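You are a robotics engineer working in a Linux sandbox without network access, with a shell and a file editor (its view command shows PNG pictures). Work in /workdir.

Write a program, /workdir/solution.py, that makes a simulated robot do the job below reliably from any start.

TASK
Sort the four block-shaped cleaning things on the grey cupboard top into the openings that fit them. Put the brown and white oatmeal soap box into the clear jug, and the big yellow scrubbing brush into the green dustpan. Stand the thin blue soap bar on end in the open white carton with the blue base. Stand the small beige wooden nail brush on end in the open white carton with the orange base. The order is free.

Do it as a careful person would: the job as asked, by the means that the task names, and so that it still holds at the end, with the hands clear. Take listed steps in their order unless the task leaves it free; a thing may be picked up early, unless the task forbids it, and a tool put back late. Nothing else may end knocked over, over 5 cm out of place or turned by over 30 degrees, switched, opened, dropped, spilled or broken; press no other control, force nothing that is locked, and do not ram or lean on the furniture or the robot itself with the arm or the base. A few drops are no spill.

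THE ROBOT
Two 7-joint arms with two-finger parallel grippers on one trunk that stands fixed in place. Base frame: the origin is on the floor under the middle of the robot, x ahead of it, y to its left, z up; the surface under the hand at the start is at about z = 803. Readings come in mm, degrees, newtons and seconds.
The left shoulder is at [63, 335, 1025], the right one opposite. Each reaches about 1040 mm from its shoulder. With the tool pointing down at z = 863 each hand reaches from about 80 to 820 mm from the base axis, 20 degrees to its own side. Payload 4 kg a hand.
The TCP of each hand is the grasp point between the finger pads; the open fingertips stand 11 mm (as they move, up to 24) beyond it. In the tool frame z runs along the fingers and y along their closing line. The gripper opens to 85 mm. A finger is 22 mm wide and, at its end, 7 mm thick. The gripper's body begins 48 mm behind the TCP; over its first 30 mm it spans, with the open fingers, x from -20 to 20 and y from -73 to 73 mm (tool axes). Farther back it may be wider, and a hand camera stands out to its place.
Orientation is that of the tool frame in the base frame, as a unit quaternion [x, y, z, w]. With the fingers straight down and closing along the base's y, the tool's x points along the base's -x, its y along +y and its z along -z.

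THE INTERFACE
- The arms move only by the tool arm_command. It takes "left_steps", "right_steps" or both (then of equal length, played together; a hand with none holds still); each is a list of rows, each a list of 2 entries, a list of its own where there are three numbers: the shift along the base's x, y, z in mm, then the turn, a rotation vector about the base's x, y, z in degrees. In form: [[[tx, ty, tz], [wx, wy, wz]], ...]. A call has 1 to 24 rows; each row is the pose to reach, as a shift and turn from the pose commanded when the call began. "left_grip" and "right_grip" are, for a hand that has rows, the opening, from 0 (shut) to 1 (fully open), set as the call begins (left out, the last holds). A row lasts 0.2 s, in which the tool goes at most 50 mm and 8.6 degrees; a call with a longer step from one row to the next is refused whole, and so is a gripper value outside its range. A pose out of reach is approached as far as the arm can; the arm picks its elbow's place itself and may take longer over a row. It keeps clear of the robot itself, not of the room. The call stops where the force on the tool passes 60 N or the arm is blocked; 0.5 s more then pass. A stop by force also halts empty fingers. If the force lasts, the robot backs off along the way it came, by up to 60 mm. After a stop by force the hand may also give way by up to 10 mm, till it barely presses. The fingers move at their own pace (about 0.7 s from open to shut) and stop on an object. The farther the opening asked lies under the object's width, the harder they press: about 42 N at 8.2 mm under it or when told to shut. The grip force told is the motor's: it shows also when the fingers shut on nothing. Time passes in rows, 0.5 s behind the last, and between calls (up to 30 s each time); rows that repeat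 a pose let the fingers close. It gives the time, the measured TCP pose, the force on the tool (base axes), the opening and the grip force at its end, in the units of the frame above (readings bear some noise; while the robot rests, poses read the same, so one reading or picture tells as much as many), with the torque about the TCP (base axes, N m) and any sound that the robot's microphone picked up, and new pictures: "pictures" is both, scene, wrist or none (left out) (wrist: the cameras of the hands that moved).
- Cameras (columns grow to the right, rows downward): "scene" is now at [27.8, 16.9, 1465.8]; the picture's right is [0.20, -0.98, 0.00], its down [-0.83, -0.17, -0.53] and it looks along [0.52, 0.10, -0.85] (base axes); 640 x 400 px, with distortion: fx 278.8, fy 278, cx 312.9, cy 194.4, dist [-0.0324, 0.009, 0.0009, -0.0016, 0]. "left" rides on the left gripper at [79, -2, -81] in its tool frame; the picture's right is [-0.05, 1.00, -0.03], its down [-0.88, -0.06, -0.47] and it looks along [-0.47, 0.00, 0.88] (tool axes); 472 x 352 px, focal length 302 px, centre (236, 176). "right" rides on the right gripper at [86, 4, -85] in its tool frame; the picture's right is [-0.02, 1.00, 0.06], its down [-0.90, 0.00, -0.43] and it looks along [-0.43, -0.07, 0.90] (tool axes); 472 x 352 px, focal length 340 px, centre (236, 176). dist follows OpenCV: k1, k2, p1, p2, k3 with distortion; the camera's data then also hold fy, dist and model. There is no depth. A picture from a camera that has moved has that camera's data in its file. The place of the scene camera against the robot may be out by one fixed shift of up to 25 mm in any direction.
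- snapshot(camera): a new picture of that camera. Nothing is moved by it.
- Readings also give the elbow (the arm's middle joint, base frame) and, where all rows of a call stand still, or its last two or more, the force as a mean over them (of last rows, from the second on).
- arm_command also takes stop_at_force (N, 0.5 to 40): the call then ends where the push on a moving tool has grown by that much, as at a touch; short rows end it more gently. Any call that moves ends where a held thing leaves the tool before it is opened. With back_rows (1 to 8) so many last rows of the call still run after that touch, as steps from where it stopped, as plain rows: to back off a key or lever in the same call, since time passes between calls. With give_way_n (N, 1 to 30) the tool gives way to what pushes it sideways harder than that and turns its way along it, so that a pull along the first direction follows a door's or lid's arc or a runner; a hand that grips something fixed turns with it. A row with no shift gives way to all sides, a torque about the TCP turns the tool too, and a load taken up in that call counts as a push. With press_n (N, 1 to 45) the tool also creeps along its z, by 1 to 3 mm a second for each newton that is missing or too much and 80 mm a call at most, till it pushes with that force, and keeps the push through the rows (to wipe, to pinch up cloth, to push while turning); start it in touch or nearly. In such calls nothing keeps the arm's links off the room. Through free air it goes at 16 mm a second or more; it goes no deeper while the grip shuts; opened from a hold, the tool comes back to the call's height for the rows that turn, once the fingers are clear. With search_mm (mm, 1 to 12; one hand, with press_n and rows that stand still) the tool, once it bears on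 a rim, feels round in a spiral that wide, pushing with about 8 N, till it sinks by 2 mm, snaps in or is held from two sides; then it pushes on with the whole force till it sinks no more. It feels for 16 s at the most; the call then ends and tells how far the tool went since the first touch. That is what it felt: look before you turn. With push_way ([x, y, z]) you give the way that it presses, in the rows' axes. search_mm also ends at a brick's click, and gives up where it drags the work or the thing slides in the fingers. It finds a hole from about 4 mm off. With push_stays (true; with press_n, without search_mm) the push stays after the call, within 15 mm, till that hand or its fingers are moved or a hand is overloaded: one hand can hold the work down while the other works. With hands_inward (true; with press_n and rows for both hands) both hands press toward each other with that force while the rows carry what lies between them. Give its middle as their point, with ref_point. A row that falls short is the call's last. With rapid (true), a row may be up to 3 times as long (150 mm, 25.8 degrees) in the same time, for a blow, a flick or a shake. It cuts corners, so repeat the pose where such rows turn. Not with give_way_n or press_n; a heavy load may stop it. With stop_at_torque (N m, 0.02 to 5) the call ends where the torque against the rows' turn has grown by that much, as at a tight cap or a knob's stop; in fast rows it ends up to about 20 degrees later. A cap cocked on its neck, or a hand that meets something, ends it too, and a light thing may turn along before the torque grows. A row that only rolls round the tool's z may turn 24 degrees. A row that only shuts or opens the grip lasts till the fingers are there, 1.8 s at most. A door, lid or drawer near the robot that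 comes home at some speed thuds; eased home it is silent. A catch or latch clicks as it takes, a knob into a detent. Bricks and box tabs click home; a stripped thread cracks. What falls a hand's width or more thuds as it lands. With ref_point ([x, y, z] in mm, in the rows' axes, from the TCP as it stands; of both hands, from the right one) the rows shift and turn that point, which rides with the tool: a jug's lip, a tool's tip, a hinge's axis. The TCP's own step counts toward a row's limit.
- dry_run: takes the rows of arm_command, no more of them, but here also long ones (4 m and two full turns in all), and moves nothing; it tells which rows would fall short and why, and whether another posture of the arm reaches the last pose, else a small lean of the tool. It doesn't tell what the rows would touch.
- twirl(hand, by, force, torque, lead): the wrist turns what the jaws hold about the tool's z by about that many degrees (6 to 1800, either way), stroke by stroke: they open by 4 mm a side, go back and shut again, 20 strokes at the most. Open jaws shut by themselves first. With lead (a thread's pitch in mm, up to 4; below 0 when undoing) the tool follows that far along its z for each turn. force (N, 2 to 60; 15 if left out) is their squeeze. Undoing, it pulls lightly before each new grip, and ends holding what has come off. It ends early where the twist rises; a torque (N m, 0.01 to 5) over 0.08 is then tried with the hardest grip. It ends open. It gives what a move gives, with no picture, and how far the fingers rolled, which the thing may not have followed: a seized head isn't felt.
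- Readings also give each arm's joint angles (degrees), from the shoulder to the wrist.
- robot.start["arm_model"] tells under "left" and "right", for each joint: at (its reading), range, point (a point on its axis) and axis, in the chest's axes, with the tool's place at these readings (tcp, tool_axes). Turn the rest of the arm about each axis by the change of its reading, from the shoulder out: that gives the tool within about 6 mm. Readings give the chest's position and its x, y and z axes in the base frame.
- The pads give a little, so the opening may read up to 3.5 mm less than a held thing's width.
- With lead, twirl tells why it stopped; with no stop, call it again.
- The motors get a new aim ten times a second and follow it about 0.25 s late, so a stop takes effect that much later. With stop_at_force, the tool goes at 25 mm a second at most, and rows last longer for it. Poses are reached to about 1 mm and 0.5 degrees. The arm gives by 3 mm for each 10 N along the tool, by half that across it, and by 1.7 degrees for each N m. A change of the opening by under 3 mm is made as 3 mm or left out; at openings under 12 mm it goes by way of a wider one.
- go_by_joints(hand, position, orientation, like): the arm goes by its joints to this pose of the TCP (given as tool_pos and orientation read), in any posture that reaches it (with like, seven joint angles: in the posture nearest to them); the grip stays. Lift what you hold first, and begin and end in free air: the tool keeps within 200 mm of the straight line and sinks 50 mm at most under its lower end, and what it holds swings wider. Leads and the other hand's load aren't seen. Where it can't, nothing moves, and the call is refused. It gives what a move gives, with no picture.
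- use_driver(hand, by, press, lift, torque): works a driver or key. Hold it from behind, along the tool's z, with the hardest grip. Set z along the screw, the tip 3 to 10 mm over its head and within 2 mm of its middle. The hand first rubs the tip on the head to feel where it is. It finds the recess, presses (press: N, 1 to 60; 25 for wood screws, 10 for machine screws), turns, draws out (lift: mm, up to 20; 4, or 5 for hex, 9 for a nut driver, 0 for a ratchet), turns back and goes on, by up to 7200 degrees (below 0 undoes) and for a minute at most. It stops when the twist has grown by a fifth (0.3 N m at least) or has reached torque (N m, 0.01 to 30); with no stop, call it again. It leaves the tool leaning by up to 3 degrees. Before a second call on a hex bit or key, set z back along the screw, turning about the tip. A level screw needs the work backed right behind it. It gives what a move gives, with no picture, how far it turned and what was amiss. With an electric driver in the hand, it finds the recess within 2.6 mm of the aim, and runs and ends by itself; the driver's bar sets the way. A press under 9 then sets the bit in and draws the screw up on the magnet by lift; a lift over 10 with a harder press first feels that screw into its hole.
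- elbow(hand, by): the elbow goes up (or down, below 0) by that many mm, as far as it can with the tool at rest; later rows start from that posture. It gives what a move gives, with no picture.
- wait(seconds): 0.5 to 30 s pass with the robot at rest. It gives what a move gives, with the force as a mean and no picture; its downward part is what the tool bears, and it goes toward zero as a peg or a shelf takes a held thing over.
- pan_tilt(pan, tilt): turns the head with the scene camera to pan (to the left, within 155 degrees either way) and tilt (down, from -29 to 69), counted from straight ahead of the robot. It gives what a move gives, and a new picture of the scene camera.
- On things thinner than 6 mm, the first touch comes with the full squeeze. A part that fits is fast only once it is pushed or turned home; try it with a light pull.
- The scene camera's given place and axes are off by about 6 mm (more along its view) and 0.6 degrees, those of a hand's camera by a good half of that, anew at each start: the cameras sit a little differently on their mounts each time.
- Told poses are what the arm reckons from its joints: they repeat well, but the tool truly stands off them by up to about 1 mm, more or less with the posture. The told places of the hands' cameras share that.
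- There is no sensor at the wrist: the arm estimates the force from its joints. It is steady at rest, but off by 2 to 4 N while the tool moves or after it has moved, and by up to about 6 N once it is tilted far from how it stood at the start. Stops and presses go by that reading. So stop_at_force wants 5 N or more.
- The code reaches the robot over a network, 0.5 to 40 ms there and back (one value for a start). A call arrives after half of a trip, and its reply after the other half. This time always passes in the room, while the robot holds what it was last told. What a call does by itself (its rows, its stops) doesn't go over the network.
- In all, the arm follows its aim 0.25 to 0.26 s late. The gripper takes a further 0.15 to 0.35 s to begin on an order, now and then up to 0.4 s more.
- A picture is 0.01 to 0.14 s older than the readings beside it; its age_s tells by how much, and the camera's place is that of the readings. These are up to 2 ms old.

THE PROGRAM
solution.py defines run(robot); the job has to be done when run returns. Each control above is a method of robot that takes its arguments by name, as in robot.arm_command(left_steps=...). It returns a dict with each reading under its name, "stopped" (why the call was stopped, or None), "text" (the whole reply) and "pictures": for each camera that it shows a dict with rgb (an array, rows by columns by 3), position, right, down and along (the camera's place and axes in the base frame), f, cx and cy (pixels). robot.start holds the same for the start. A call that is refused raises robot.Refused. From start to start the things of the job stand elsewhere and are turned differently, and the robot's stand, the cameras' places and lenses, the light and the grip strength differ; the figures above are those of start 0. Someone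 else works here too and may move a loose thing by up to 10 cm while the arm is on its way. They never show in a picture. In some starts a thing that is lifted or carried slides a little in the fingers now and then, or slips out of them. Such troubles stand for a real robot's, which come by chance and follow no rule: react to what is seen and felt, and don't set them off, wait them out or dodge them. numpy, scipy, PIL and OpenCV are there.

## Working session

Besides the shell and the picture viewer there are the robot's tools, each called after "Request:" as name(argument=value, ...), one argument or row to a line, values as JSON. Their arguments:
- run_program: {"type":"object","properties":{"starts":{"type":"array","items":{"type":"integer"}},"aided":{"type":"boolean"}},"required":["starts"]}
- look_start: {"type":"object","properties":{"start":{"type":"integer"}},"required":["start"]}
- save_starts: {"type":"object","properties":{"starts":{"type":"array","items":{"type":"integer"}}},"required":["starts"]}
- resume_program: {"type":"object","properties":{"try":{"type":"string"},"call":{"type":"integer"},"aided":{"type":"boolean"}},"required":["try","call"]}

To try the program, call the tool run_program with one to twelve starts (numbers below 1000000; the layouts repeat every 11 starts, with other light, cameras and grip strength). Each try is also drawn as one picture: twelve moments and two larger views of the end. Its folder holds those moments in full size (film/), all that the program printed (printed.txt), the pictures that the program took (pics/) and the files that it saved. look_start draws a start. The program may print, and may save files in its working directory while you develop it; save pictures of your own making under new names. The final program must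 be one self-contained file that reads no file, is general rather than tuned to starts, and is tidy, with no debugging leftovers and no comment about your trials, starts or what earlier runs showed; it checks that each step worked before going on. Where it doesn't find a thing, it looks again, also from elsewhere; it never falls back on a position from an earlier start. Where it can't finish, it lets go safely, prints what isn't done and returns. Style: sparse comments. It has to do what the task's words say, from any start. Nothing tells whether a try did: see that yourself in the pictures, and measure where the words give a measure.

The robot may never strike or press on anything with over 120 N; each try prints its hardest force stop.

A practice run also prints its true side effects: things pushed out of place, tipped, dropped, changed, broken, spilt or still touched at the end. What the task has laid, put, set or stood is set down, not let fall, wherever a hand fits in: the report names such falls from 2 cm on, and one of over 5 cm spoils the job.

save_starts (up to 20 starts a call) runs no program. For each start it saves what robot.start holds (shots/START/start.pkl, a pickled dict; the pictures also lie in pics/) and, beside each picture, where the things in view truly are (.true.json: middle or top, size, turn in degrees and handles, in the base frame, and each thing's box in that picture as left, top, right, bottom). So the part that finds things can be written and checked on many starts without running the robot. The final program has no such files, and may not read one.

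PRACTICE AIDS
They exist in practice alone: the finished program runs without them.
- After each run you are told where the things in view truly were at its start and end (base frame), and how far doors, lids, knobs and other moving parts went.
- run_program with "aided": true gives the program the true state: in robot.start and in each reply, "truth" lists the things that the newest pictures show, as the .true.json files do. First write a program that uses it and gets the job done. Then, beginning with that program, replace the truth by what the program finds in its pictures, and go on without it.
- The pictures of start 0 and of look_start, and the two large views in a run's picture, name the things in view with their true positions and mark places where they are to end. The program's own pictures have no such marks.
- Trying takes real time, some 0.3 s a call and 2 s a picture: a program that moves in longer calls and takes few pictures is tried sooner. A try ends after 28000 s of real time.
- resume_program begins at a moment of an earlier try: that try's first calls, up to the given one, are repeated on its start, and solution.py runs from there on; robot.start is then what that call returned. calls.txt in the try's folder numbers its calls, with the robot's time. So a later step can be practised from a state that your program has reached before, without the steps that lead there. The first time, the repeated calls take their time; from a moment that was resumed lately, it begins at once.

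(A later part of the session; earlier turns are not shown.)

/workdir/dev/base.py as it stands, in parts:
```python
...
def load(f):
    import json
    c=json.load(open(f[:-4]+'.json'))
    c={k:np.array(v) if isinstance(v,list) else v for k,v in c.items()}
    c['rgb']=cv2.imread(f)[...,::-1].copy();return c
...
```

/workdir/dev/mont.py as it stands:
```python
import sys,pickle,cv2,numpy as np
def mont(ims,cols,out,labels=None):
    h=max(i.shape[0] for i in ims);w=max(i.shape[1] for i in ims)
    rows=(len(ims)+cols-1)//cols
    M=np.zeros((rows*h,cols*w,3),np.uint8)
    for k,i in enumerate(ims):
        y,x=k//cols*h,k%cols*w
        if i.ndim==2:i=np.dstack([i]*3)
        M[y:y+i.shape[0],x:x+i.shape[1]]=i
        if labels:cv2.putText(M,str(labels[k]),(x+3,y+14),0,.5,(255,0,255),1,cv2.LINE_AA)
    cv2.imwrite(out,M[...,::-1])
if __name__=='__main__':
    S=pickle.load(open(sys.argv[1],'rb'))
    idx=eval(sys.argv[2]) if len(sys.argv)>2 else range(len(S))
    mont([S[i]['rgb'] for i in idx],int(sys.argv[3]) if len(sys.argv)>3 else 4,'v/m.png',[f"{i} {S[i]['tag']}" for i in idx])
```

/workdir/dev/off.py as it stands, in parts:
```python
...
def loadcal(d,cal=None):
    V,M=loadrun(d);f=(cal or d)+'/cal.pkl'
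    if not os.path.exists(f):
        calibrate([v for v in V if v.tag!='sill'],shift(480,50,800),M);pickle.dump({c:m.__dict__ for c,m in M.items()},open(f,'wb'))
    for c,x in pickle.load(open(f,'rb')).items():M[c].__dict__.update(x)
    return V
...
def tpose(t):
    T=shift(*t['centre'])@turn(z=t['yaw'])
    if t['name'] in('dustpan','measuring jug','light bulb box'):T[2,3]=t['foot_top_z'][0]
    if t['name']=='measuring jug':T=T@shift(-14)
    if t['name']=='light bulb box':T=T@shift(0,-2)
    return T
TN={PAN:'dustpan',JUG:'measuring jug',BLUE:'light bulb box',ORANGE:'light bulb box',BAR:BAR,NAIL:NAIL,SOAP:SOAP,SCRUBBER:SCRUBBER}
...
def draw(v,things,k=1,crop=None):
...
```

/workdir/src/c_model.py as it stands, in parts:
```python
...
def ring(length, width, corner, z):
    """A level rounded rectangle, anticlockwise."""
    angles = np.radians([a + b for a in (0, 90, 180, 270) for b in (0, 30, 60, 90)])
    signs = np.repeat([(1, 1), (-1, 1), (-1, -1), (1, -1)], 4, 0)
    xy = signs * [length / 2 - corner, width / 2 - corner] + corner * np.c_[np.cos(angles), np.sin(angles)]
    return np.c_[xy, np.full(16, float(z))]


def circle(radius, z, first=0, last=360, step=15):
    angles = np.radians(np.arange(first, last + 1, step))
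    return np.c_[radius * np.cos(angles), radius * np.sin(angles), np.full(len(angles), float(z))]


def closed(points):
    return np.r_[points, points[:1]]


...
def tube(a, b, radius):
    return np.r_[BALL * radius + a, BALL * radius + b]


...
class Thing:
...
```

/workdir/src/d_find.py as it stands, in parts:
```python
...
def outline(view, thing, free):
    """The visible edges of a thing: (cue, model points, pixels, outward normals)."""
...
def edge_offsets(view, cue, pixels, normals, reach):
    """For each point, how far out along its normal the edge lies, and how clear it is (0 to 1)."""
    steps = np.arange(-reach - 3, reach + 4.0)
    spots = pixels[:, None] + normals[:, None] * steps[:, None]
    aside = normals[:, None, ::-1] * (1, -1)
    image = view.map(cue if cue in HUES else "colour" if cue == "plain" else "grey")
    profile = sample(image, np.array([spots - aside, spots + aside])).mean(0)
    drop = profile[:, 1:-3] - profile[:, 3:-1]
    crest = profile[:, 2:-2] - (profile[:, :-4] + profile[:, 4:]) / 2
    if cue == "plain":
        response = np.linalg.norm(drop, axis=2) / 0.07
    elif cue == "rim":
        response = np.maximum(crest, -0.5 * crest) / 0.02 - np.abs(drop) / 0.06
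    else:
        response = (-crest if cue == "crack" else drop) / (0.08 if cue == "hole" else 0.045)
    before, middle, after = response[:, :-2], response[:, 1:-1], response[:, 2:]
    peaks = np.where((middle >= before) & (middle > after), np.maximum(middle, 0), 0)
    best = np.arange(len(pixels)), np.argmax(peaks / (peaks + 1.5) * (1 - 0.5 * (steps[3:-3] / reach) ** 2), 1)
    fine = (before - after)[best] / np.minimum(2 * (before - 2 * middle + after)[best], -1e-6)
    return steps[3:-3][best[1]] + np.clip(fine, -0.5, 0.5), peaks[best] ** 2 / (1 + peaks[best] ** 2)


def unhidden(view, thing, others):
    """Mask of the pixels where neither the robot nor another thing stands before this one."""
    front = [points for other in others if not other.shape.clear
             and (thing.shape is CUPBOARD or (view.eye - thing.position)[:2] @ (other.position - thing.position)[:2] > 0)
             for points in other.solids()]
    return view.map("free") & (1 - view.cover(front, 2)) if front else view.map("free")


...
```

```bash
cd /workdir && cat dev/off.py dev/base.py t7.py
```

```text
import sys,glob,pickle,time,os
sys.path.insert(0,'/workdir/dev')
from mont import mont
for _f in sorted(glob.glob('/workdir/src/*.py')): exec(compile(open(_f).read(),_f,'exec'))
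np.set_printoptions(precision=1,suppress=True,linewidth=200)
def toolpose(st,h):
    T=shift(*st[h+'_tool_pos']);T[:3,:3]=Rotation.from_quat(st[h+'_orientation']).as_matrix();return T
def loadrun(d):
    S=pickle.load(open(d+'/shots.pkl','rb'))
    M={c:Mount() for c in ('left','right','scene')}
    V=[]
    for p in S:
        c=p['cam']
        parts=[] if c=='scene' else [apply(toolpose(p['state'],c),b) for b in finger_blocks(p['state'][c+'_grip_width'])]
        v=View(c,p,M[c],parts)
        v.tag=p['tag'];v.truth=p['truth'];v.state=p['state'];V.append(v)
    return V,M
def loadcal(d,cal=None):
    V,M=loadrun(d);f=(cal or d)+'/cal.pkl'
    if not os.path.exists(f):
        calibrate([v for v in V if v.tag!='sill'],shift(480,50,800),M);pickle.dump({c:m.__dict__ for c,m in M.items()},open(f,'wb'))
    for c,x in pickle.load(open(f,'rb')).items():M[c].__dict__.update(x)
    return V
def rect(v,T,a,b,res,gridstep=0):
    xs=np.arange(a,-a,-res);ys=np.arange(b,-b,-res)
    im=sample(v.rgb,v.project(apply(T,grid(xs,ys,[0]))).reshape(len(xs),len(ys),2)).copy()
    if gridstep:
        g=gridstep
        for x in np.arange(-(a//g)*g,a,g):
            for y in np.arange(-(b//g)*g,b,g):
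                cv2.circle(im,(int(round((b-y)/res)),int(round((a-x)/res))),2 if x==0 and y==0 else 1,(255,0,0) if x%(5*g) or y%(5*g) else (0,255,255),-1)
    return im
def tpose(t):
    T=shift(*t['centre'])@turn(z=t['yaw'])
    if t['name'] in('dustpan','measuring jug','light bulb box'):T[2,3]=t['foot_top_z'][0]
    if t['name']=='measuring jug':T=T@shift(-14)
    if t['name']=='light bulb box':T=T@shift(0,-2)
    return T
TN={PAN:'dustpan',JUG:'measuring jug',BLUE:'light bulb box',ORANGE:'light bulb box',BAR:BAR,NAIL:NAIL,SOAP:SOAP,SCRUBBER:SCRUBBER}
def terr(name,th,truth):
    c=[tpose(t) for t in truth if t['name']==TN[name]]
    if not c:return None
    T=min(c,key=lambda T:gap(T,th.pose)[0]);D=inverse(T)@th.pose;p=th.shape.period
    return np.r_[D[:3,3],(heading(D)+p/2)%p-p/2]
def draw(v,things,k=1,crop=None):
    im=cv2.resize(v.rgb,None,fx=k,fy=k,interpolation=cv2.INTER_CUBIC)
    m=cv2.resize(v.map('free'),None,fx=k,fy=k,interpolation=cv2.INTER_NEAREST)==0
    im[m]=im[m]*.7+np.array([0,0,60])
    for th in things:
        for cue,pts,px,n in outline(v,th,unhidden(v,th,[o for o in things if o is not th and o.shape is not CUPBOARD])):
            for p in px: cv2.circle(im,tuple(np.round((p+.5)*k-.5).astype(int)),0 if k<2 else 1,(255,0,0) if cue!='plain' else (255,0,255),-1)
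    if crop is not None:
        c=(v.project(np.array(crop[0]))+.5)*k;r=crop[1]
        im=cv2.getRectSubPix(im,(r,r),(float(np.clip(round(c[0]),0,im.shape[1]-1))+.5,float(np.clip(round(c[1]),0,im.shape[0]-1))+.5))
    return im
import pickle, time, os, sys
import numpy as np, cv2
from scipy.spatial.transform import Rotation as Rot
def rv(v): return Rot.from_rotvec(np.asarray(v,float),degrees=True).as_matrix()
def torv(R): return Rot.from_matrix(R).as_rotvec(degrees=True)
DOWN=np.diag([-1.,1,-1])
def down(yaw): return rv([0,0,yaw])@DOWN
class Kin:
    def __init__(s,start,hand):
        m=start['arm_model'][hand]; C=np.array(start['chest axes']).T; c=np.array(start['chest position'])
        s.at=np.array(m['at']); s.rng=np.array(m['range']); s.pt=np.array(m['point'])@C.T+c; s.ax=np.array(m['axis'])@C.T
        s.ax/=np.linalg.norm(s.ax,axis=1)[:,None]
        s.tcp=C@np.array(m['tcp'])+c; s.R=Rot.from_matrix(C@np.array(m['tool_axes']).T).as_matrix()
    def fk(s,q):
        Rs=Rot.from_rotvec(s.ax*np.radians(q-s.at)[:,None]).as_matrix()
        R=np.eye(3);t=np.zeros(3);P=np.zeros((7,3));A=np.zeros((7,3))
        for i in range(7):
            P[i]=R@s.pt[i]+t;A[i]=R@s.ax[i]
            R=R@Rs[i]; t=P[i]-R@s.pt[i]
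        return R@s.tcp+t,R@s.R,P,A
    def ik(s,p,R,q,it=60):
        q=np.array(q,float)
        for k in range(it):
            pp,RR,P,A=s.fk(q)
            e=np.r_[(p-pp)/300,np.radians(torv(R@RR.T))]
            J=np.vstack([np.cross(A,pp-P).T/300,A.T])
            Ji=J.T@np.linalg.inv(J@J.T+1e-3*np.eye(6))
            n=np.zeros(7);n[2]=-np.radians(q[2])*.3
            dq=np.degrees(Ji@e+(n-Ji@J@n))
            dq*=min(1,20/max(1e-9,abs(dq).max()))
            q=np.clip(q+dq,s.rng[:,0],s.rng[:,1])
            if abs(dq).max()<.02:break
        return q,np.linalg.norm(e[:3])*300,np.degrees(np.linalg.norm(e[3:]))
class Bot:
    def __init__(s,robot):
        s.r=robot; s.s=robot.start; s.shots=[]; s.cam={}
        s.truth={}
        s.upd(robot.start)
        for h in ('left','right'):
            c=robot.start['pictures'].get(h) or s.snap(h); p,R=s.pose(h)
            s.cam[h]=(R.T@(c['position']-p),R.T@np.array([c['right'],c['down'],c['along']]).T)
    def upd(s,r):
        if 'left_tool_pos' in r: s.s=r
        tr=r.get('truth')
        if tr is not None: s.lasttruth=tr
        return r
    def pose(s,h): return np.array(s.s[h+'_tool_pos'],float),Rot.from_quat(s.s[h+'_orientation']).as_matrix()
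    def move(s,h,p=None,R=None,grip=None,step=40,ang=8,hold=0,**kw):
        p0,R0=s.pose(h)
        p=p0 if p is None else np.array(p,float); R=R0 if R is None else R
        while True:
            p0,R0=s.pose(h)
            d=p-p0;w=torv(R@R0.T)
            n=max(1,int(np.ceil(max(np.linalg.norm(d)/step,np.linalg.norm(w)/ang))))
            rows=[[(d*min(i,n)/n).tolist(),(w*min(i,n)/n).tolist()] for i in range(1,min(n+hold,24)+1)]
            a={h+'_steps':rows}
            if grip is not None:a[h+'_grip']=grip/85
            r=s.upd(s.r.arm_command(**a,**kw))
            if r['stopped']: print('STOP',h,r['stopped']);break
            if n<=24:break
        p0,R0=s.pose(h)
        e=np.linalg.norm(p-p0),np.linalg.norm(torv(R@R0.T))
        if e[0]>2 or e[1]>1: print('short',h,np.round(p),np.round(e,1),r[h+'_joint angles'])
        return r
    def snap(s,c,tag=''):
        r=s.upd(s.r.snapshot(camera=c))
        pic=dict(r['pictures'][c]);pic['cam']=c;pic['tag']=tag;pic['state']={k:v for k,v in s.s.items() if k not in('pictures','text','truth','arm_model')};pic['truth']=r.get('truth')
        s.shots.append(pic);return pic
    def look(s,h,target,dist,yaw,tilt,tag=''):
        R=down(yaw)@rv([0,tilt,0]);cp,cR=s.cam[h]
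        aim=R@cR@np.array([0,-.15,1.]);aim/=np.linalg.norm(aim)
        p=np.array(target)-aim*dist-R@cp
        s.move(h,p,R);return s.snap(h,tag)
    def save(s): pickle.dump(s.shots,open('shots.pkl','wb'))
def proj(c,P):
    P=np.asarray(P,float);d=P-c['position']
    z=d@c['along'];x=d@c['right']/z;y=d@c['down']/z
    if c.get('dist') is not None:
        k1,k2,p1,p2,k3=c['dist'];r=x*x+y*y;g=1+r*(k1+r*(k2+r*k3))
        x,y=x*g+2*p1*x*y+p2*(r+2*x*x),y*g+p1*(r+2*y*y)+2*p2*x*y
    return np.stack([c['cx']+c['f']*x,c['cy']+c.get('fy',c['f'])*y],-1)
def rect(c,o,u,v,a,b,res=.25,grid=10):
    A,B=np.meshgrid(np.arange(-a,a,res),np.arange(-b,b,res))
    uv=(proj(c,np.array(o)+A[...,None]*u+B[...,None]*v)-.5).astype('f4')
    im=cv2.remap(c['rgb'],uv[...,0],uv[...,1],cv2.INTER_CUBIC)
    if grid:
        for x in np.arange(-(a//grid)*grid,a,grid):
            for y in np.arange(-(b//grid)*grid,b,grid):
                cv2.circle(im,(int((x+a)/res),int((y+b)/res)),2 if x==0 and y==0 else 1,(255,0,0) if x%(5*grid) or y%(5*grid) else (0,255,255),-1)
    return im
def tip(w): return 11+np.sqrt(57.1**2-(w/2-5.5)**2)-43.5
def frame(z,x):
    z=np.array(z,float);z/=np.linalg.norm(z);x=np.array(x,float);x=x-z*(x@z);x/=np.linalg.norm(x)
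    return np.array([x,np.cross(z,x),z]).T
class Bot2(Bot):
    def __init__(s,robot):
        super().__init__(robot)
        st=robot.start if 'arm_model' in robot.start else pickle.load(open('/workdir/shots/0/start.pkl','rb'))
        s.kin={h:Kin(st,h) for h in ('left','right')}
        s.cmd={h:s.pose(h) for h in s.kin}
    def path(s,h,p,R,step=40,ang=8):
        p0,R0=s.cmd[h];p=np.array(p,float)
        ax=np.cross(R0[:,2],R[:,2]);sw=ax/max(1e-9,np.linalg.norm(ax))*np.degrees(np.arctan2(np.linalg.norm(ax),R0[:,2]@R[:,2]))
        tw=torv((rv(sw)@R0).T@R)[2]
        best=None
        for t in (tw,tw-360*np.sign(tw)):
            n=max(1,int(np.ceil(max(np.linalg.norm(p-p0)/step,np.hypot(np.linalg.norm(sw),t)/ang))))
            P=[(p0+(p-p0)*u,rv(sw*u)@R0@rv([0,0,t*u])) for u in np.arange(1,n+1)/n]
            q=np.array(s.s[h+'_joint angles']);k=s.kin[h];k.rng[6]=[-720,720]
            for pp,RR in P[::-3][::-1]: q,e1,e2=k.ik(pp,RR,q,8)
            if best is None or abs(q[6])<best[0]-10: best=(abs(q[6]),P)
            if best[0]<175:break
        return best[1]
    def play(s,paths,grip={},**kw):
        n=max(len(P) for P in paths.values())
        for i in range(0,n,24):
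            a={}
            for h,P in paths.items():
                P=(P+[P[-1]]*n)[:n][i:i+24];p0,R0=s.cmd[h]
                a[h+'_steps']=[[(p-p0).tolist(),torv(R@R0.T).tolist()] for p,R in P];s.cmd[h]=P[-1]
                if grip.get(h) is not None:a[h+'_grip']=grip[h]/85
            r=s.upd(s.r.arm_command(**a,**kw))
            for h in paths:
                p,R=s.pose(h);e=np.linalg.norm(p-s.cmd[h][0]),np.linalg.norm(torv(R@s.cmd[h][1].T))
                if e[0]>3 or e[1]>2 or r['stopped']:
                    print('short',h,np.round(s.cmd[h][0]),p,np.round(e,1),r[h+'_joint angles'],r['stopped']);s.cmd[h]=(p,R)
            if r['stopped']:break
        return r
    def move(s,h,p=None,R=None,grip=None,step=40,ang=8,hold=0,**kw):
        P=s.path(h,s.cmd[h][0] if p is None else p,s.cmd[h][1] if R is None else R,step,ang)
        return s.play({h:P+[P[-1]]*hold},{h:grip},**kw)
    def grip(s,h,w):
        r=s.move(h,grip=w);s.say(h,f'grip {w}');return r
    def say(s,h,t):
        r=s.s;print(r['t'],t,h,'w',r[h+'_grip_width'],'ff',r[h+'_finger_force'],'F',r[h+'_contact_force'],'p',r[h+'_tool_pos'],'q',np.round(r[h+'_joint angles']).astype(int).tolist(),[ (k,v) for k,v in r.items() if 'sound' in k or 'hear' in k])
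    def snap(s,c,tag=''):
        s.upd(s.r.wait(seconds=.5));return super().snap(c,tag)
def load(f):
    import json
    c=json.load(open(f[:-4]+'.json'))
    c={k:np.array(v) if isinstance(v,list) else v for k,v in c.items()}
    c['rgb']=cv2.imread(f)[...,::-1].copy();return c
def ray(c,uv):
    uv=np.asarray(uv,float)
    n=(uv-[c['cx'],c['cy']])/[c['f'],c.get('fy',c['f'])]
    if c.get('dist') is not None:
        n=cv2.undistortPoints(n.reshape(-1,1,2),np.eye(3),np.array(c['dist'],float)).reshape(n.shape)
    d=c['along']+n[...,:1]*c['right']+n[...,1:]*c['down'];return d/np.linalg.norm(d,axis=-1,keepdims=True)
def tri(*obs):
    A=0;b=0
    for c,uv in obs:
        d=ray(c,uv);M=np.eye(3)-np.outer(d,d);A=A+M;b=b+M@c['position']
    return np.linalg.solve(A,b)
def onz(c,uv,z):
    d=ray(c,uv);return c['position']+d*((z-c['position'][2])/d[...,2:])
exec(open('dev/off.py').read())
for s in eval(sys.argv[1]):
    V=[v for v in loadcal(f'runs/006_start{s}') if v.tag!='sill'];tr=V[0].truth
    t0=time.time();cb=find_cupboard(V,shift(480,50,800))
    print('==',s,cb.position,round(heading(cb.pose),1),round(cb.score,2),'dz',round(cb.position[2]-tr[0]['foot_top_z'][0],1),round(time.time()-t0,1))
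    found={}
    for name,sh in SHAPES.items():
        t0=time.time();oth=list(found.values())
        c=sorted([fit(Thing(sh,p),V,oth) for p in proposals(sh,resting(sh,sh.rests[0]),V,cb.pose,oth,3)],key=lambda t:-t.score)
        th=fit(c[0],V,oth,SIZED,reaches=(3,2,2));found[name]=c[0]
        print(f'{name:16}',terr(name,c[0],tr),' '.join(f'{t.score:.2f}' for t in c),f'sc {th.scale:.3f} {time.time()-t0:.1f}s X',apply(inverse(cb.pose),th.position)[:2].round(),(band_colours(th,V,oth)*100,band_colours(th.moved(th.pose@turn(z=90)),V,oth)*100) if sh is CARTON else '')
mont([draw(v,[cb]+list(found.values()),2) for v in (V[1],V[3],V[6],V[7])],2,'v/m.png')
```

```bash
cd /workdir && cat dev/e2.py dev/e3.py
```

```text
def run(robot):
    b=Bot2(robot)
    try: go(b,robot)
    finally: b.save()
def go(b,robot):
    T=robot.start['truth'];g=lambda n,T=T:([t for t in T if t['name']==n] or [None])[0]
    z0=803.3
    b.upd(robot.pan_tilt(pan=0,tilt=50))
    H=np.array([400,0,1060.]);q=np.sqrt(.5)
    RA=frame([0,-q,-q],[0,q,-q]);RB=frame([0,q,-q],[1,0,0])
    PR=([300,-560,1180],down(-140));PL=([300,560,1180],down(140))
    b.move('right',*PR);b.move('left',*PL);b.snap('scene','clear')
    t=g('scrubbing brush');x=rv([0,0,t['yaw']])[:,0];R=frame([0,0,-1],x);p=np.array(t['centre']);p[2]=878+2
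    b.move('left',[p[0],p[1],1000],R,grip=55);b.move('left',p+[0,0,30]);b.move('left',p,step=5,stop_at_force=10);b.grip('left',0)
    b.move('left',p+[0,0,100],step=20);b.say('left','lifted');pic=b.snap('left','held');print(g('scrubbing brush',pic['truth']))
    p2=np.array([490,377,p[2]+100]);b.move('left',p2,frame([0,0,-1],rv([0,0,173+90])[:,0]));b.snap('left','over')
    b.move('left',p2-[0,0,80],step=20);b.move('left',p2-[0,0,102],step=2,stop_at_force=6);b.say('left','down');pic=b.snap('left','down');print(g('scrubbing brush',pic['truth']))
    b.grip('left',55);b.move('left',p2+[0,0,80]);pic=b.snap('left','done');print(g('scrubbing brush',pic['truth']))
    for name,cont,cyaw,off,depth in (('nail brush',[319.5,68,921],16+90,8,20),('soap box',[564,105,948],0,8,20)):
        t=g(name);L,W,Th=t['size'];yaw=t['yaw']
        if name=='nail brush':yaw=-55
        if name=='soap box':yaw=172
        x=rv([0,0,yaw])[:,0];R=frame([0,0,-1],x)
        zt=z0+{'blue soap bar':1.5,'nail brush':10,'soap box':8}[name]
        p=np.array(t['centre'])+x*off;p[2]=zt+tip(W)
        if name=='soap box':
            R=R@rv([0,-12,0]);p-=x*12
        b.move('left',[p[0],p[1],1040],R,grip=min(85,W+16));b.snap('left','above')
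        b.move('left',p+[0,0,55]);b.move('left',p,step=5,stop_at_force=10)
        b.grip('left',W-9);b.snap('left','held')
        b.move('left',[p[0],p[1],1040],step=25);b.say('left','lifted')
        ci=R.T@(np.array(t['centre'])-p);Ri=R.T@frame([0,0,-1],x)
        b.move('left',H,RA@Ri.T);pic=b.snap('left','at H');print(g(name,pic['truth']))
        end=H+RA@Ri.T@ci+RA@[-L/2,0,0]
        pB=end+RB[:,2]*(depth-tip(Th))
        b.move('right',pB-RB[:,2]*110,RB,grip=Th+22);b.snap('right','before')
        b.move('right',pB-RB[:,2]*30);b.move('right',pB,step=5,stop_at_force=10);b.snap('left','between')
        b.grip('right',max(0,Th-12));b.say('left','')
        b.grip('left',min(85,W+20));b.say('right','')
        b.move('left',H-RA[:,2]*90,step=20);b.grip('left',85);pic=b.snap('left','given');print(g(name,pic['truth']));b.snap('right','given')
        b.move('right',pB,RB@rv([0,0,-90]));b.snap('left','given side')
        b.move('right',pB,RB@rv([0,0,-165]));b.snap('left','given under')
        b.move('left',*PL)
        best=min([cyaw+k*(180 if name=='nail brush' else 90) for k in range(-6,6)],key=lambda a:abs(a+(90 if name!='soap box' else 0)))
        Rd=down(best);c=np.array(cont,float);out=tip(Th)-depth+L
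        p=c+[0,0,out+12]
        b.move('right',p+[0,0,5],Rd);b.move('right',p);pic=b.snap('right','over');tt=g(name,pic['truth']);print(tt);b.say('right','over')
        p[:2]+=c[:2]-tt['centre'][:2];b.move('right',p)
        p[2]={'blue soap bar':921-36+tip(Th),'nail brush':923+tip(Th),'soap box':z0+out}[name]
        b.move('right',p,step=5,stop_at_force=6);b.say('right','in');pic=b.snap('right','in');print(g(name,pic['truth']));b.snap('scene')
        b.grip('right',Th+6)
        b.move('right',b.cmd['right'][0]+[0,0,110],step=15);pic=b.snap('right','out');print(g(name,pic['truth']))
        b.move('right',*PR,grip=85)
    b.snap('scene')
def run(robot):
    b=Bot2(robot)
    try: go(b,robot)
    finally: b.save()
def go(b,robot):
    PR=([300,-560,1180],down(-140));PL=([300,560,1180],down(140))
    b.play({'right':b.path('right',*PR),'left':b.path('left',*PL)})
    b.upd(robot.pan_tilt(pan=5,tilt=54));b.snap('scene','clear')
    for h,s in (('right',-1),('left',1)):
        y0=50 if h=='right' else -30
        for (x,y),dist,yaw,tilt in (((480,170),440,10,-10),((480,250),420,90,-15),((480,50),340,130,20),((450,200),400,180,20),((470,110),400,260,-15)):
            b.look(h,[x,y0+s*y,800],dist,s*yaw,tilt,f'{h} {yaw}');b.say(h,'')
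        if h=='right':
            b.move(h,[400,-100,1050],down(-20)@rv([0,-45,0]));b.snap(h,'sill')
            b.move(h,[430,-100,1250],down(-20)@rv([0,-15,0]));b.snap(h,'sill')
        b.move(h,*(PR if h=='right' else PL))
```

```bash
cd /workdir && python dev/mont.py runs/006_start1/shots.pkl "[0,1,2,3,4,5,8,9,10,11,12,6]" 4; cat runs/006_start1/printed.txt | cut -c1-200; python -c "
import pickle
s=pickle.load(open('shots/0/start.pkl','rb'))
print(s['arm_model']); print(s['text'][:1500])"
```

```text
12.2  right w 85.2 ff 0.0 F [-1.2, 1.0, 0.5] p [342.6, -128.8, 1111.3] q [32, 0, -10, 95, 8, 79, 126] []
16.2  right w 85.2 ff 0.0 F [-2.8, -1.3, 1.2] p [449.4, -51.9, 1082.5] q [44, 31, 2, 60, 10, 99, 49] []
19.9  right w 85.2 ff 0.1 F [1.0, -2.1, 1.1] p [432.8, -15.0, 1036.7] q [41, 12, 4, 98, -7, 51, 17] []
22.9  right w 85.2 ff 0.2 F [0.6, 1.1, -1.2] p [409.6, -119.6, 1097.0] q [50, 2, 9, 99, 14, 64, -45] []
26.6  right w 85.2 ff 0.0 F [-0.9, -0.2, 1.2] p [523.3, -189.0, 1065.9] q [26, 25, 30, 75, -27, 86, -76] []
47.1  left w 85.2 ff 0.1 F [-1.1, 0.8, -1.2] p [404.9, 106.6, 1136.2] q [17, 10, -26, 81, 12, 84, 127] []
51.0  left w 85.2 ff 0.0 F [-0.8, 1.1, -1.5] p [498.4, 120.5, 1110.3] q [29, 31, -9, 56, 17, 103, 56] []
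53.9  left w 85.2 ff 0.1 F [-1.1, -1.1, -0.7] p [436.0, 96.5, 1031.8] q [19, 8, -8, 105, -9, 50, 28] []
57.1  left w 85.2 ff 0.1 F [-0.2, 0.2, -1.8] p [355.8, 188.0, 1091.3] q [21, -10, -12, 110, 10, 63, -37] []
60.9  left w 85.2 ff 0.1 F [1.0, 1.1, -0.8] p [467.7, 171.8, 1092.9] q [11, 16, 1, 81, -15, 84, -89] []
{'left': {'at': [30.57, 4.37, -1.46, 70.74, 0.11, 104.99, 148.02], 'range': [[-175.0, 175.0], [-126.0, 126.0], [-175.0, 175.0], [2.0, 145.0], [-175.0, 175.0], [-117.0, 117.0], [-175.0, 175.0]], 'point': [[60.0, 330.0, -128.4], [62.7, 334.6, 0.0], [79.8, 332.0, 209.8], [90.2, 318.4, 419.6], [257.6, 206.3, 473.1], [344.4, 151.9, 500.4], [344.0, 151.9, 332.9]], 'axis': [[0.0, 0.0, -1.0], [0.5086, 0.861, 0.0], [0.0655, -0.0387, 0.9971], [0.5303, 0.8478, -0.0019], [0.8196, -0.512, 0.257], [0.5299, 0.8481, -0.0001], [-0.0014, 0.0008, -1.0]], 'slides': [False, False, False, False, False, False, False], 'tcp': [343.8, 152.0, 190.9], 'tool_axes': [[-1.0, 0.0002, 0.0014], [0.0002, 1.0, 0.0008], [-0.0014, 0.0008, -1.0]]}, 'right': {'at': [38.56, 10.72, 0.04, 77.24, 0.06, 92.0, 141.58], 'range': [[-175.0, 175.0], [-126.0, 126.0], [-175.0, 175.0], [2.0, 145.0], [-175.0, 175.0], [-117.0, 117.0], [-175.0, 175.0]], 'point': [[60.0, -330.0, -128.4], [63.4, -334.2, 0.0], [97.9, -314.8, 206.7], [124.5, -285.4, 413.4], [283.5, -150.7, 420.8], [366.2, -84.6, 424.6], [366.4, -84.6, 257.2]], 'axis': [[0.0, 0.0, 1.0], [-0.6234, 0.7819, 0.0], [-0.1454, -0.1159, -0.9826], [-0.6229, 0.7823, -0.0001], [-0.7818, -0.6225, -0.0357], [-0.6228, 0.7824, -0.0013], [-0.0013, 0.0005, 1.0]], 'slides': [False, False, False, False, False, False, False], 'tcp': [366.6, -84.6, 115.1], 'tool_axes': [[-1.0, -0.0018, -0.0013], [-0.0018, 1.0, -0.0005], [0.0013, -0.0005, -1.0]]}}
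t: 0.0
left_tool_pos: [343.8, 152.1, 1215.7]
left_orientation: [0.0, 1.0, 0.0, -0.001]
left_contact_force: [0.0, 0.0, 0.0]
left_moment: [0.0, 0.0, 0.0]
left_grip_width: 85.1
left_finger_force: 0.0
left_joint angles: [30.6, 4.4, -1.5, 70.7, 0.1, 105.0, 148.0]
left_elbow: [90.0, 318.0, 1444.0]
right_tool_pos: [366.5, -84.7, 1139.9]
right_orientation: [-0.001, 1.0, 0.0, 0.001]
right_contact_force: [0.0, 0.0, 0.0]
right_moment: [0.0, 0.0, 0.0]
right_grip_width: 85.1
right_finger_force: 0.0
right_joint angles: [38.6, 10.7, 0.0, 77.2, 0.1, 92.0, 141.6]
right_elbow: [125.0, -285.0, 1437.9]
chest position: [0.0, -0.0, 1024.7]
chest axes: [[1.0, 0.0002, 0.0], [-0.0002, 1.0, 0.0], [0.0, 0.0, 1.0]]
head pan, tilt: [11.4, 57.9]
```

View /workdir/v/m.png

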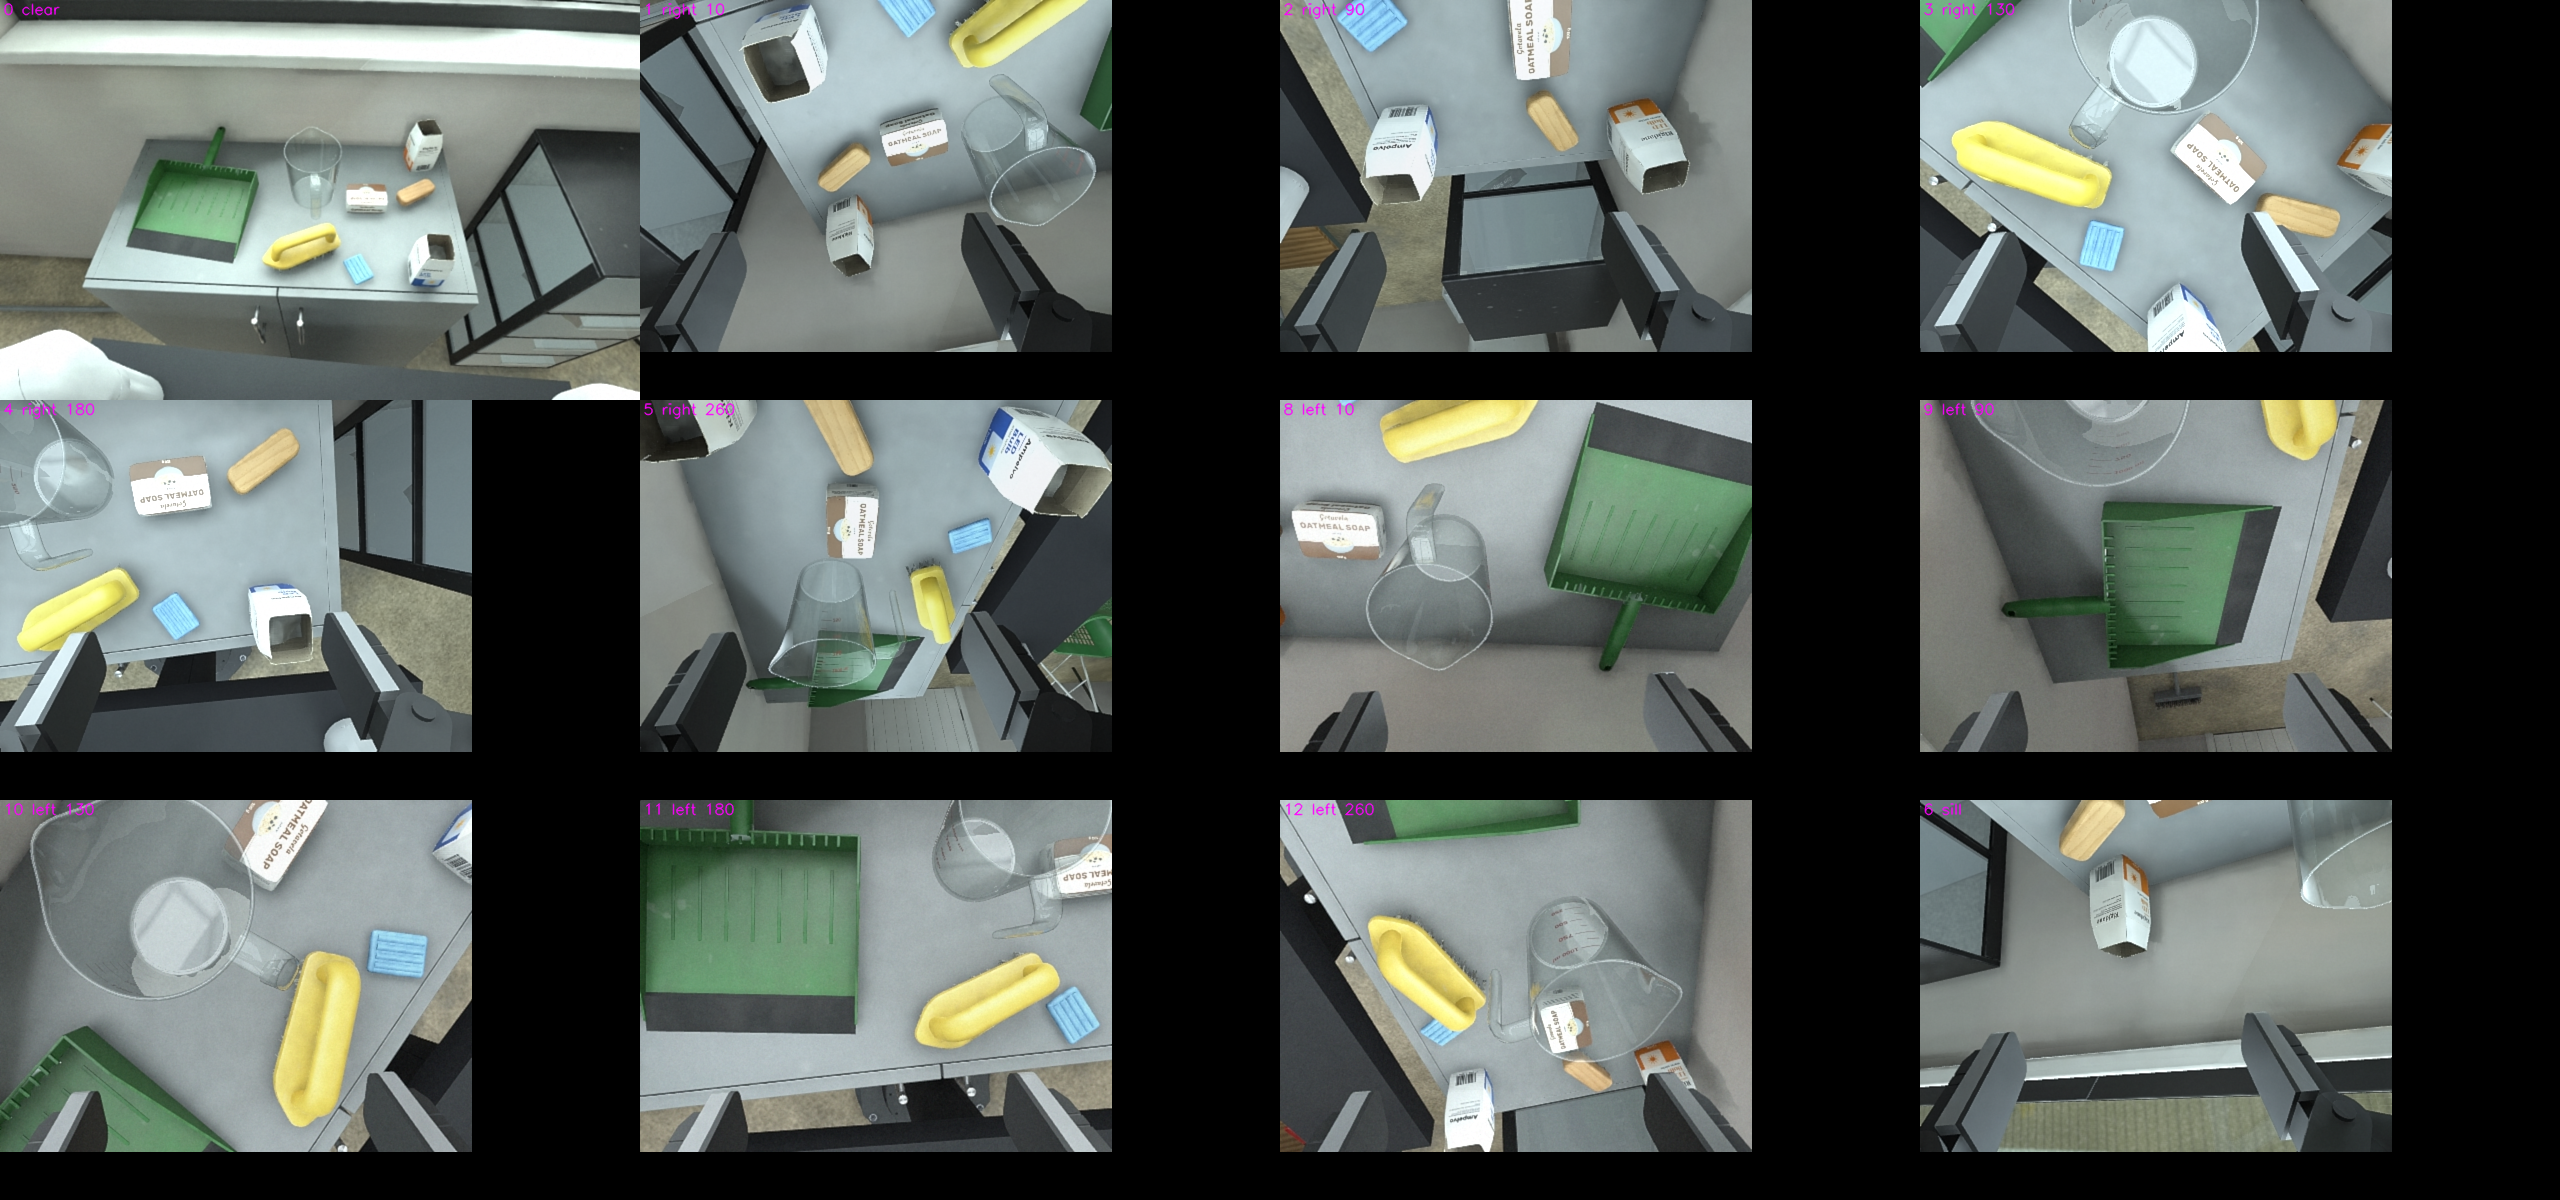

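```bash
cd /workdir && cat > t8.py <<'EOF'
exec(open('dev/off.py').read())
V=loadcal('runs/006_start1');tr=V[0].truth
T=tpose([t for t in tr if t['name']=='dustpan'][0])
print([t for t in tr if t['name']=='dustpan'][0])
th=Thing(SHAPES[PAN],T)
mont([draw(V[i],[th],2) for i in (8,9,11,12)],2,'v/m.png')
EOF
python t8.py
```

```text
{'name': 'dustpan', 'centre': [505.0, 312.0, 823.0], 'size': [343.0, 245.0, 64.0], 'yaw': 176.0, 'tilt': 0, 'foot_top_z': [791.0, 855.0], 'handles': [[623.0, 303.0, 840.0]]}
```

View /workdir/v/m.png

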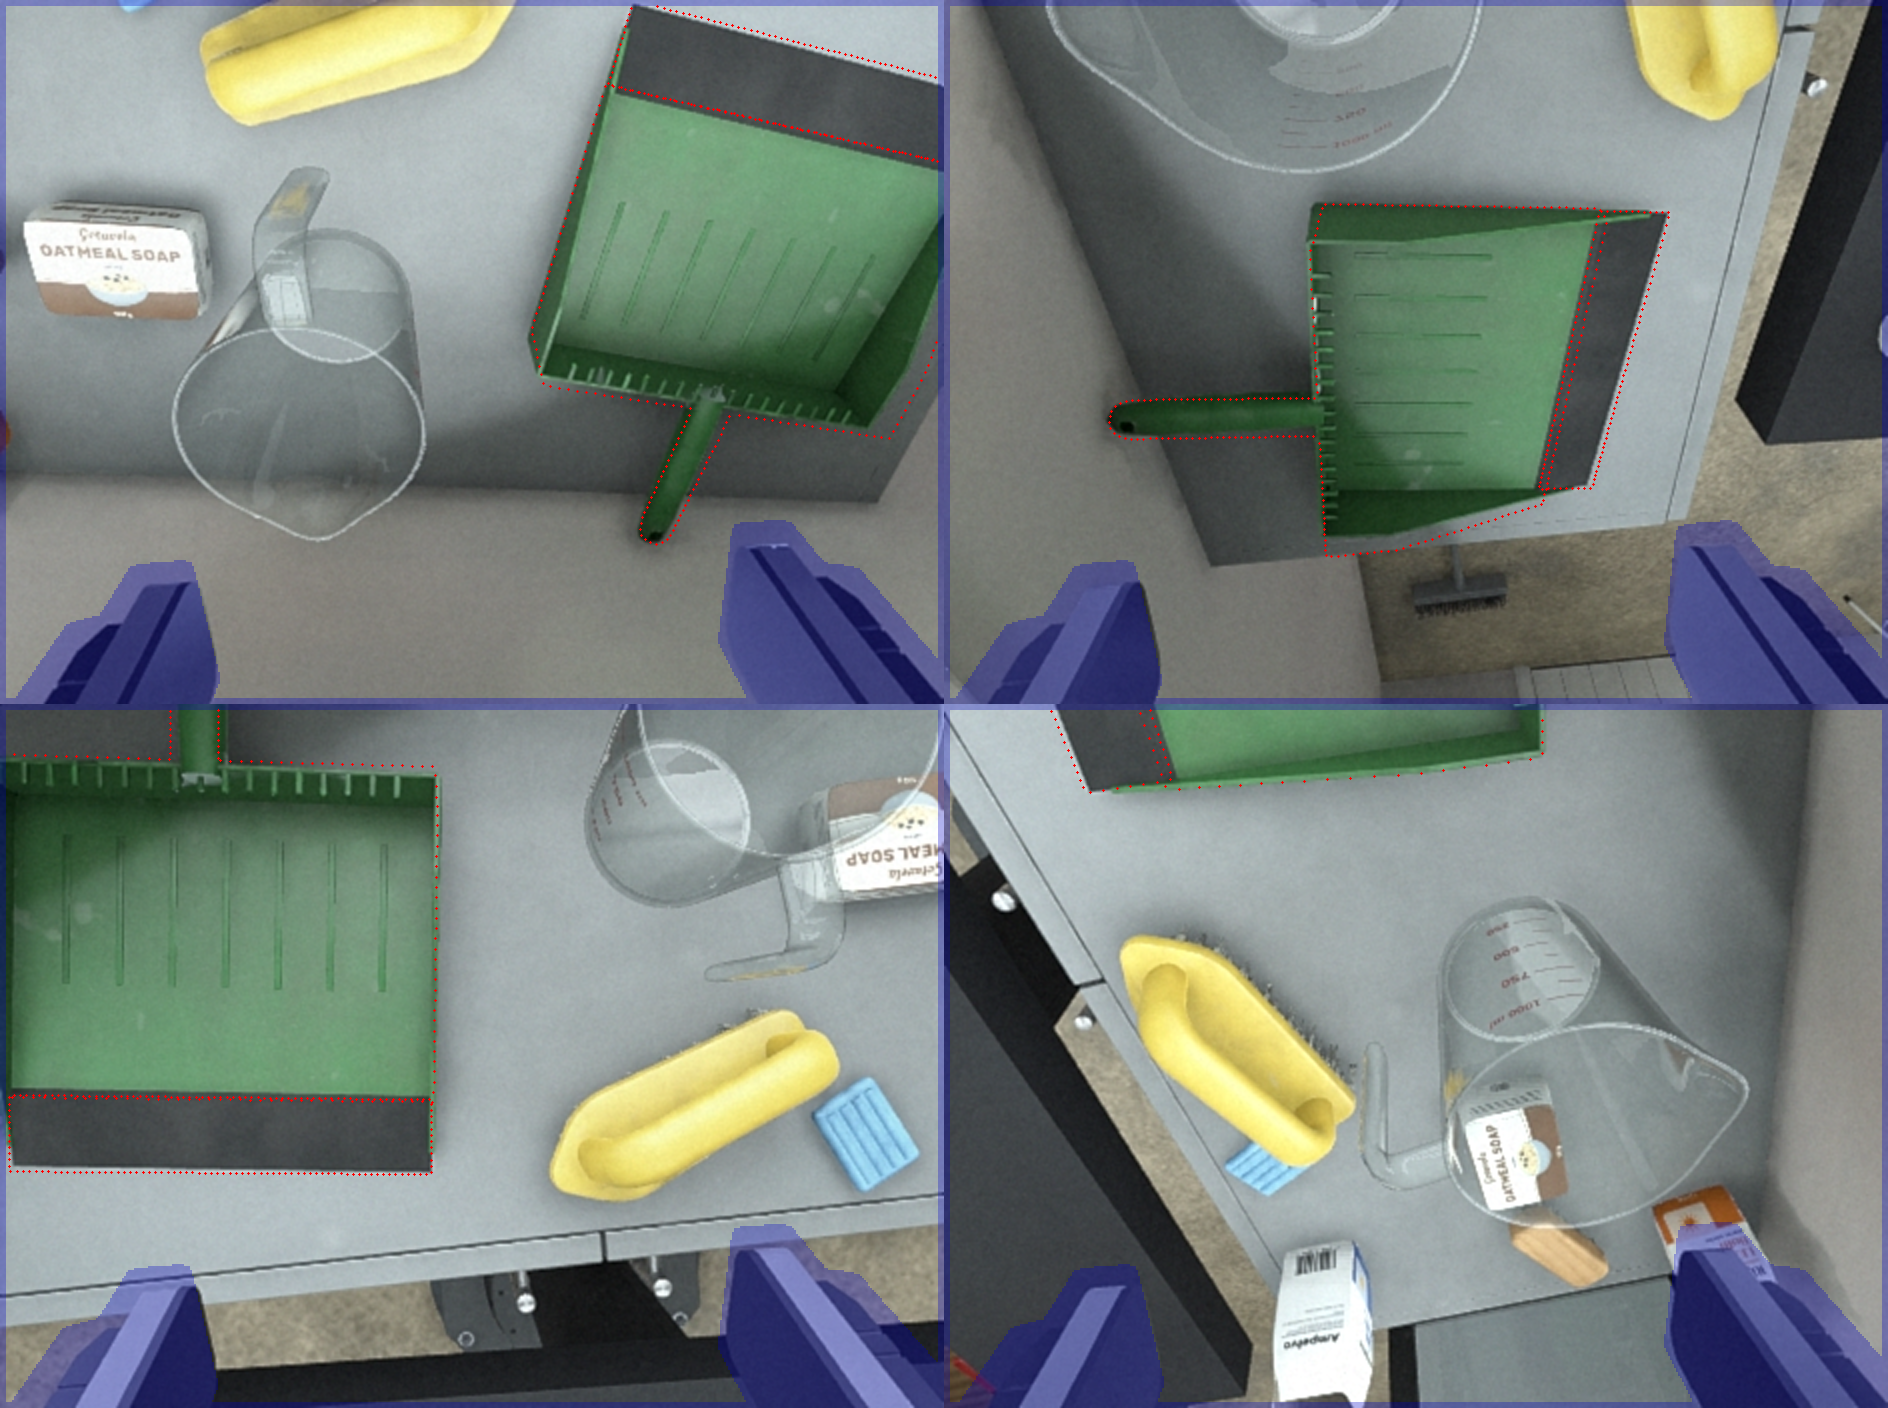

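```bash
cd /workdir && cat > dev/shapefit.py <<'EOF'
exec(open('/workdir/dev/off.py').read())
def tthings(tr):
    inv={v:k for k,v in TN.items()}
    return [(t['name'],Thing(SHAPES[inv[t['name']]],tpose(t))) for t in tr if t['name'] in inv]
class Q:
    def __init__(s,solids,lines=()): s.solids,s.lines,s.clear=solids,lines,False
def shapefit(name,build,p0,starts=range(12),steps=(3,1.5,.7),refit=False):
    D=[]
    for s in starts:
        V=[v for v in loadcal(f'runs/006_start{s}')];tt=tthings(V[0].truth)
        for n,th in tt:
            if n==name:
                oth=[o for _,o in tt if o is not th];D.append([th,V,[unhidden(v,th,oth) for v in V],oth])
    def score(p,w):
        sh=build(*p);a=n=0
        for th,V,Ms,_ in D:
            t=Thing(sh,th.pose)
            for v,m in zip(V,Ms):
                for cue,pts,px,nr in outline(v,t,m):
                    o,c=edge_offsets(v,cue,px,nr,4);a+=np.sum(c*np.exp(-(o/w)**2));n+=len(o)
        return a/n
    p=np.array(p0,float)
    for st in steps:
        w=max(1.2,st*.8)
        if refit:
            for d in D:d[0]=fit(Thing(build(*p),d[0].pose),d[1],d[3],reaches=(3,2))
        b=score(p,w)
        for i in range(len(p)):
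            for sg in (1,-1):
                ok=False
                while True:
                    q=p.copy();q[i]+=sg*st;s=score(q,w)
                    if s>b+2e-4:b,p,ok=s,q,True
                    else:break
                if ok:break
        print(name,st,round(b,3),p,flush=True)
EOF
cat > t9.py <<'EOF'
exec(open('dev/shapefit.py').read())
def sym(rows): return np.array([(x,s*y,z) for x,y,z in rows for s in (-1,1)],float)
if sys.argv[1]=='a':
  shapefit('dustpan',lambda xb,yb,xt,yt,zt,xm,ym,zm,xf,yf,zf,xl,yl,hz,hr:Q([('green',sym([(xb,yb,0),(xt,yt,zt),(xm,ym,zm),(xf,yf,zf),(xf,yf,0)])),('green',tube((-40,0,hz),(-159,0,hz),hr))],[("hole", closed(ring(xl-xf, 2*yl, 1, 2) + ((xl+xf)/2, 0, 0)), UP)]),[-40,120,-40,120,50,10,120,48,126,122,8,170,121,49,11],range(0,12,2))
  shapefit('measuring jug',lambda r0,r1,r2,z2,r3,z3:Q([("plain", np.r_[circle(r0, 1), circle(r1, 145)])],[("rim", circle(r2,z2,-140,140,10), UP), ("plain", circle(r3, z3), UP)]),[49.5,59,58.5,144.5,49,2],range(0,12,2),steps=(1,.5),refit=True)
else:
  shapefit('light bulb box',lambda a,b,c,d,zm,e,f,g,h,zt,ob,om,ot,oh:Q([("plain", np.r_[ring(a, b, 3, 0)+(0,ob,0), ring(c, d, 3, zm)+(0,om,0), ring(e, f, 4, zt)+(0,ot,0)])],[("hole", closed(ring(g, h, 4, zt))+(0,oh,0), UP)]),[59,60,60,61,76,48,51,44,48.5,117.5,0,0,0,0],range(0,12),steps=(1.5,.7))
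EOF
(time python t9.py a) > /tmp/a.txt 2>&1 & (time python t9.py b) > /tmp/b.txt 2>&1; wait; cat /tmp/a.txt /tmp/b.txt
```

```text
dustpan 3 0.704 [-49. 120. -43. 120.  50.  19. 120.  48. 126. 125.   8. 125.   7.  46.  11.]
dustpan 1.5 0.555 [-44.5 120.  -43.  121.5  48.5  13.  120.   48.  126.  125.    9.5 126.5   5.5  47.5  12.5]
dustpan 0.7 0.578 [-44.5 120.7 -43.7 121.5  47.1  12.3 120.7  48.  126.  122.9   9.5 126.5   5.5  46.8  11.8]
measuring jug 1 0.511 [ 50.5  60.   58.5 145.5  50.    2. ]
measuring jug 0.5 0.522 [ 50.5  60.5  58.5 145.5  50.    1.5]

real	0m44.283s
user	0m39.565s
sys	0m1.320s
light bulb box 1.5 0.404 [ 59.   60.   61.5  65.5  77.5  46.5  54.    8.    8.  117.5   1.5   0.    0.    0. ]
light bulb box 0.7 0.438 [ 57.6  57.2  60.8  65.5  77.5  46.5  54.    8.    8.  118.2   2.2   0.7  -0.7   0. ]

real	1m1.794s
user	1m1.146s
sys	0m1.664s
```

```bash
cd /workdir && python - <<'EOF'
import re
p='src/d_find.py';s=open(p).read()
s=s.replace('''        response = (-crest if cue == "crack" else drop) / (0.08 if cue == "hole" else 0.045)''','''        response = {"crack": -crest, "hole": -0.5 * drop}.get(cue, drop) / 0.045''')
open(p,'w').write(s)
EOF
(time python t9.py a) > /tmp/a.txt 2>&1 & (time python t9.py b) > /tmp/b.txt 2>&1; wait; cat /tmp/a.txt /tmp/b.txt | grep -v -e user -e sys
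```

```text
dustpan 3 0.702 [-49. 120. -43. 120.  50.  19. 120.  48. 126. 125.   8. 170. 121.  46.  11.]
dustpan 1.5 0.568 [-44.5 120.  -43.  121.5  48.5  13.  120.   48.  126.  125.    9.5 171.5 122.5  47.5  12.5]
dustpan 0.7 0.583 [-44.5 120.7 -43.7 121.5  47.1  12.3 120.7  48.  126.  122.9   9.5 171.5 122.5  46.8  11.8]
measuring jug 1 0.511 [ 50.5  60.   58.5 145.5  50.    2. ]
measuring jug 0.5 0.522 [ 50.5  60.5  58.5 145.5  50.    1.5]

real	0m12.545s
light bulb box 1.5 0.412 [ 59.   60.   61.5  65.5  77.5  46.5  54.   44.   50.  120.5   1.5   0.    0.    0. ]
light bulb box 0.7 0.459 [ 57.6  57.9  60.8  64.8  77.5  43.   51.9  44.   50.7 120.5   2.2   1.4   0.   -0.7]

real	0m17.222s
```

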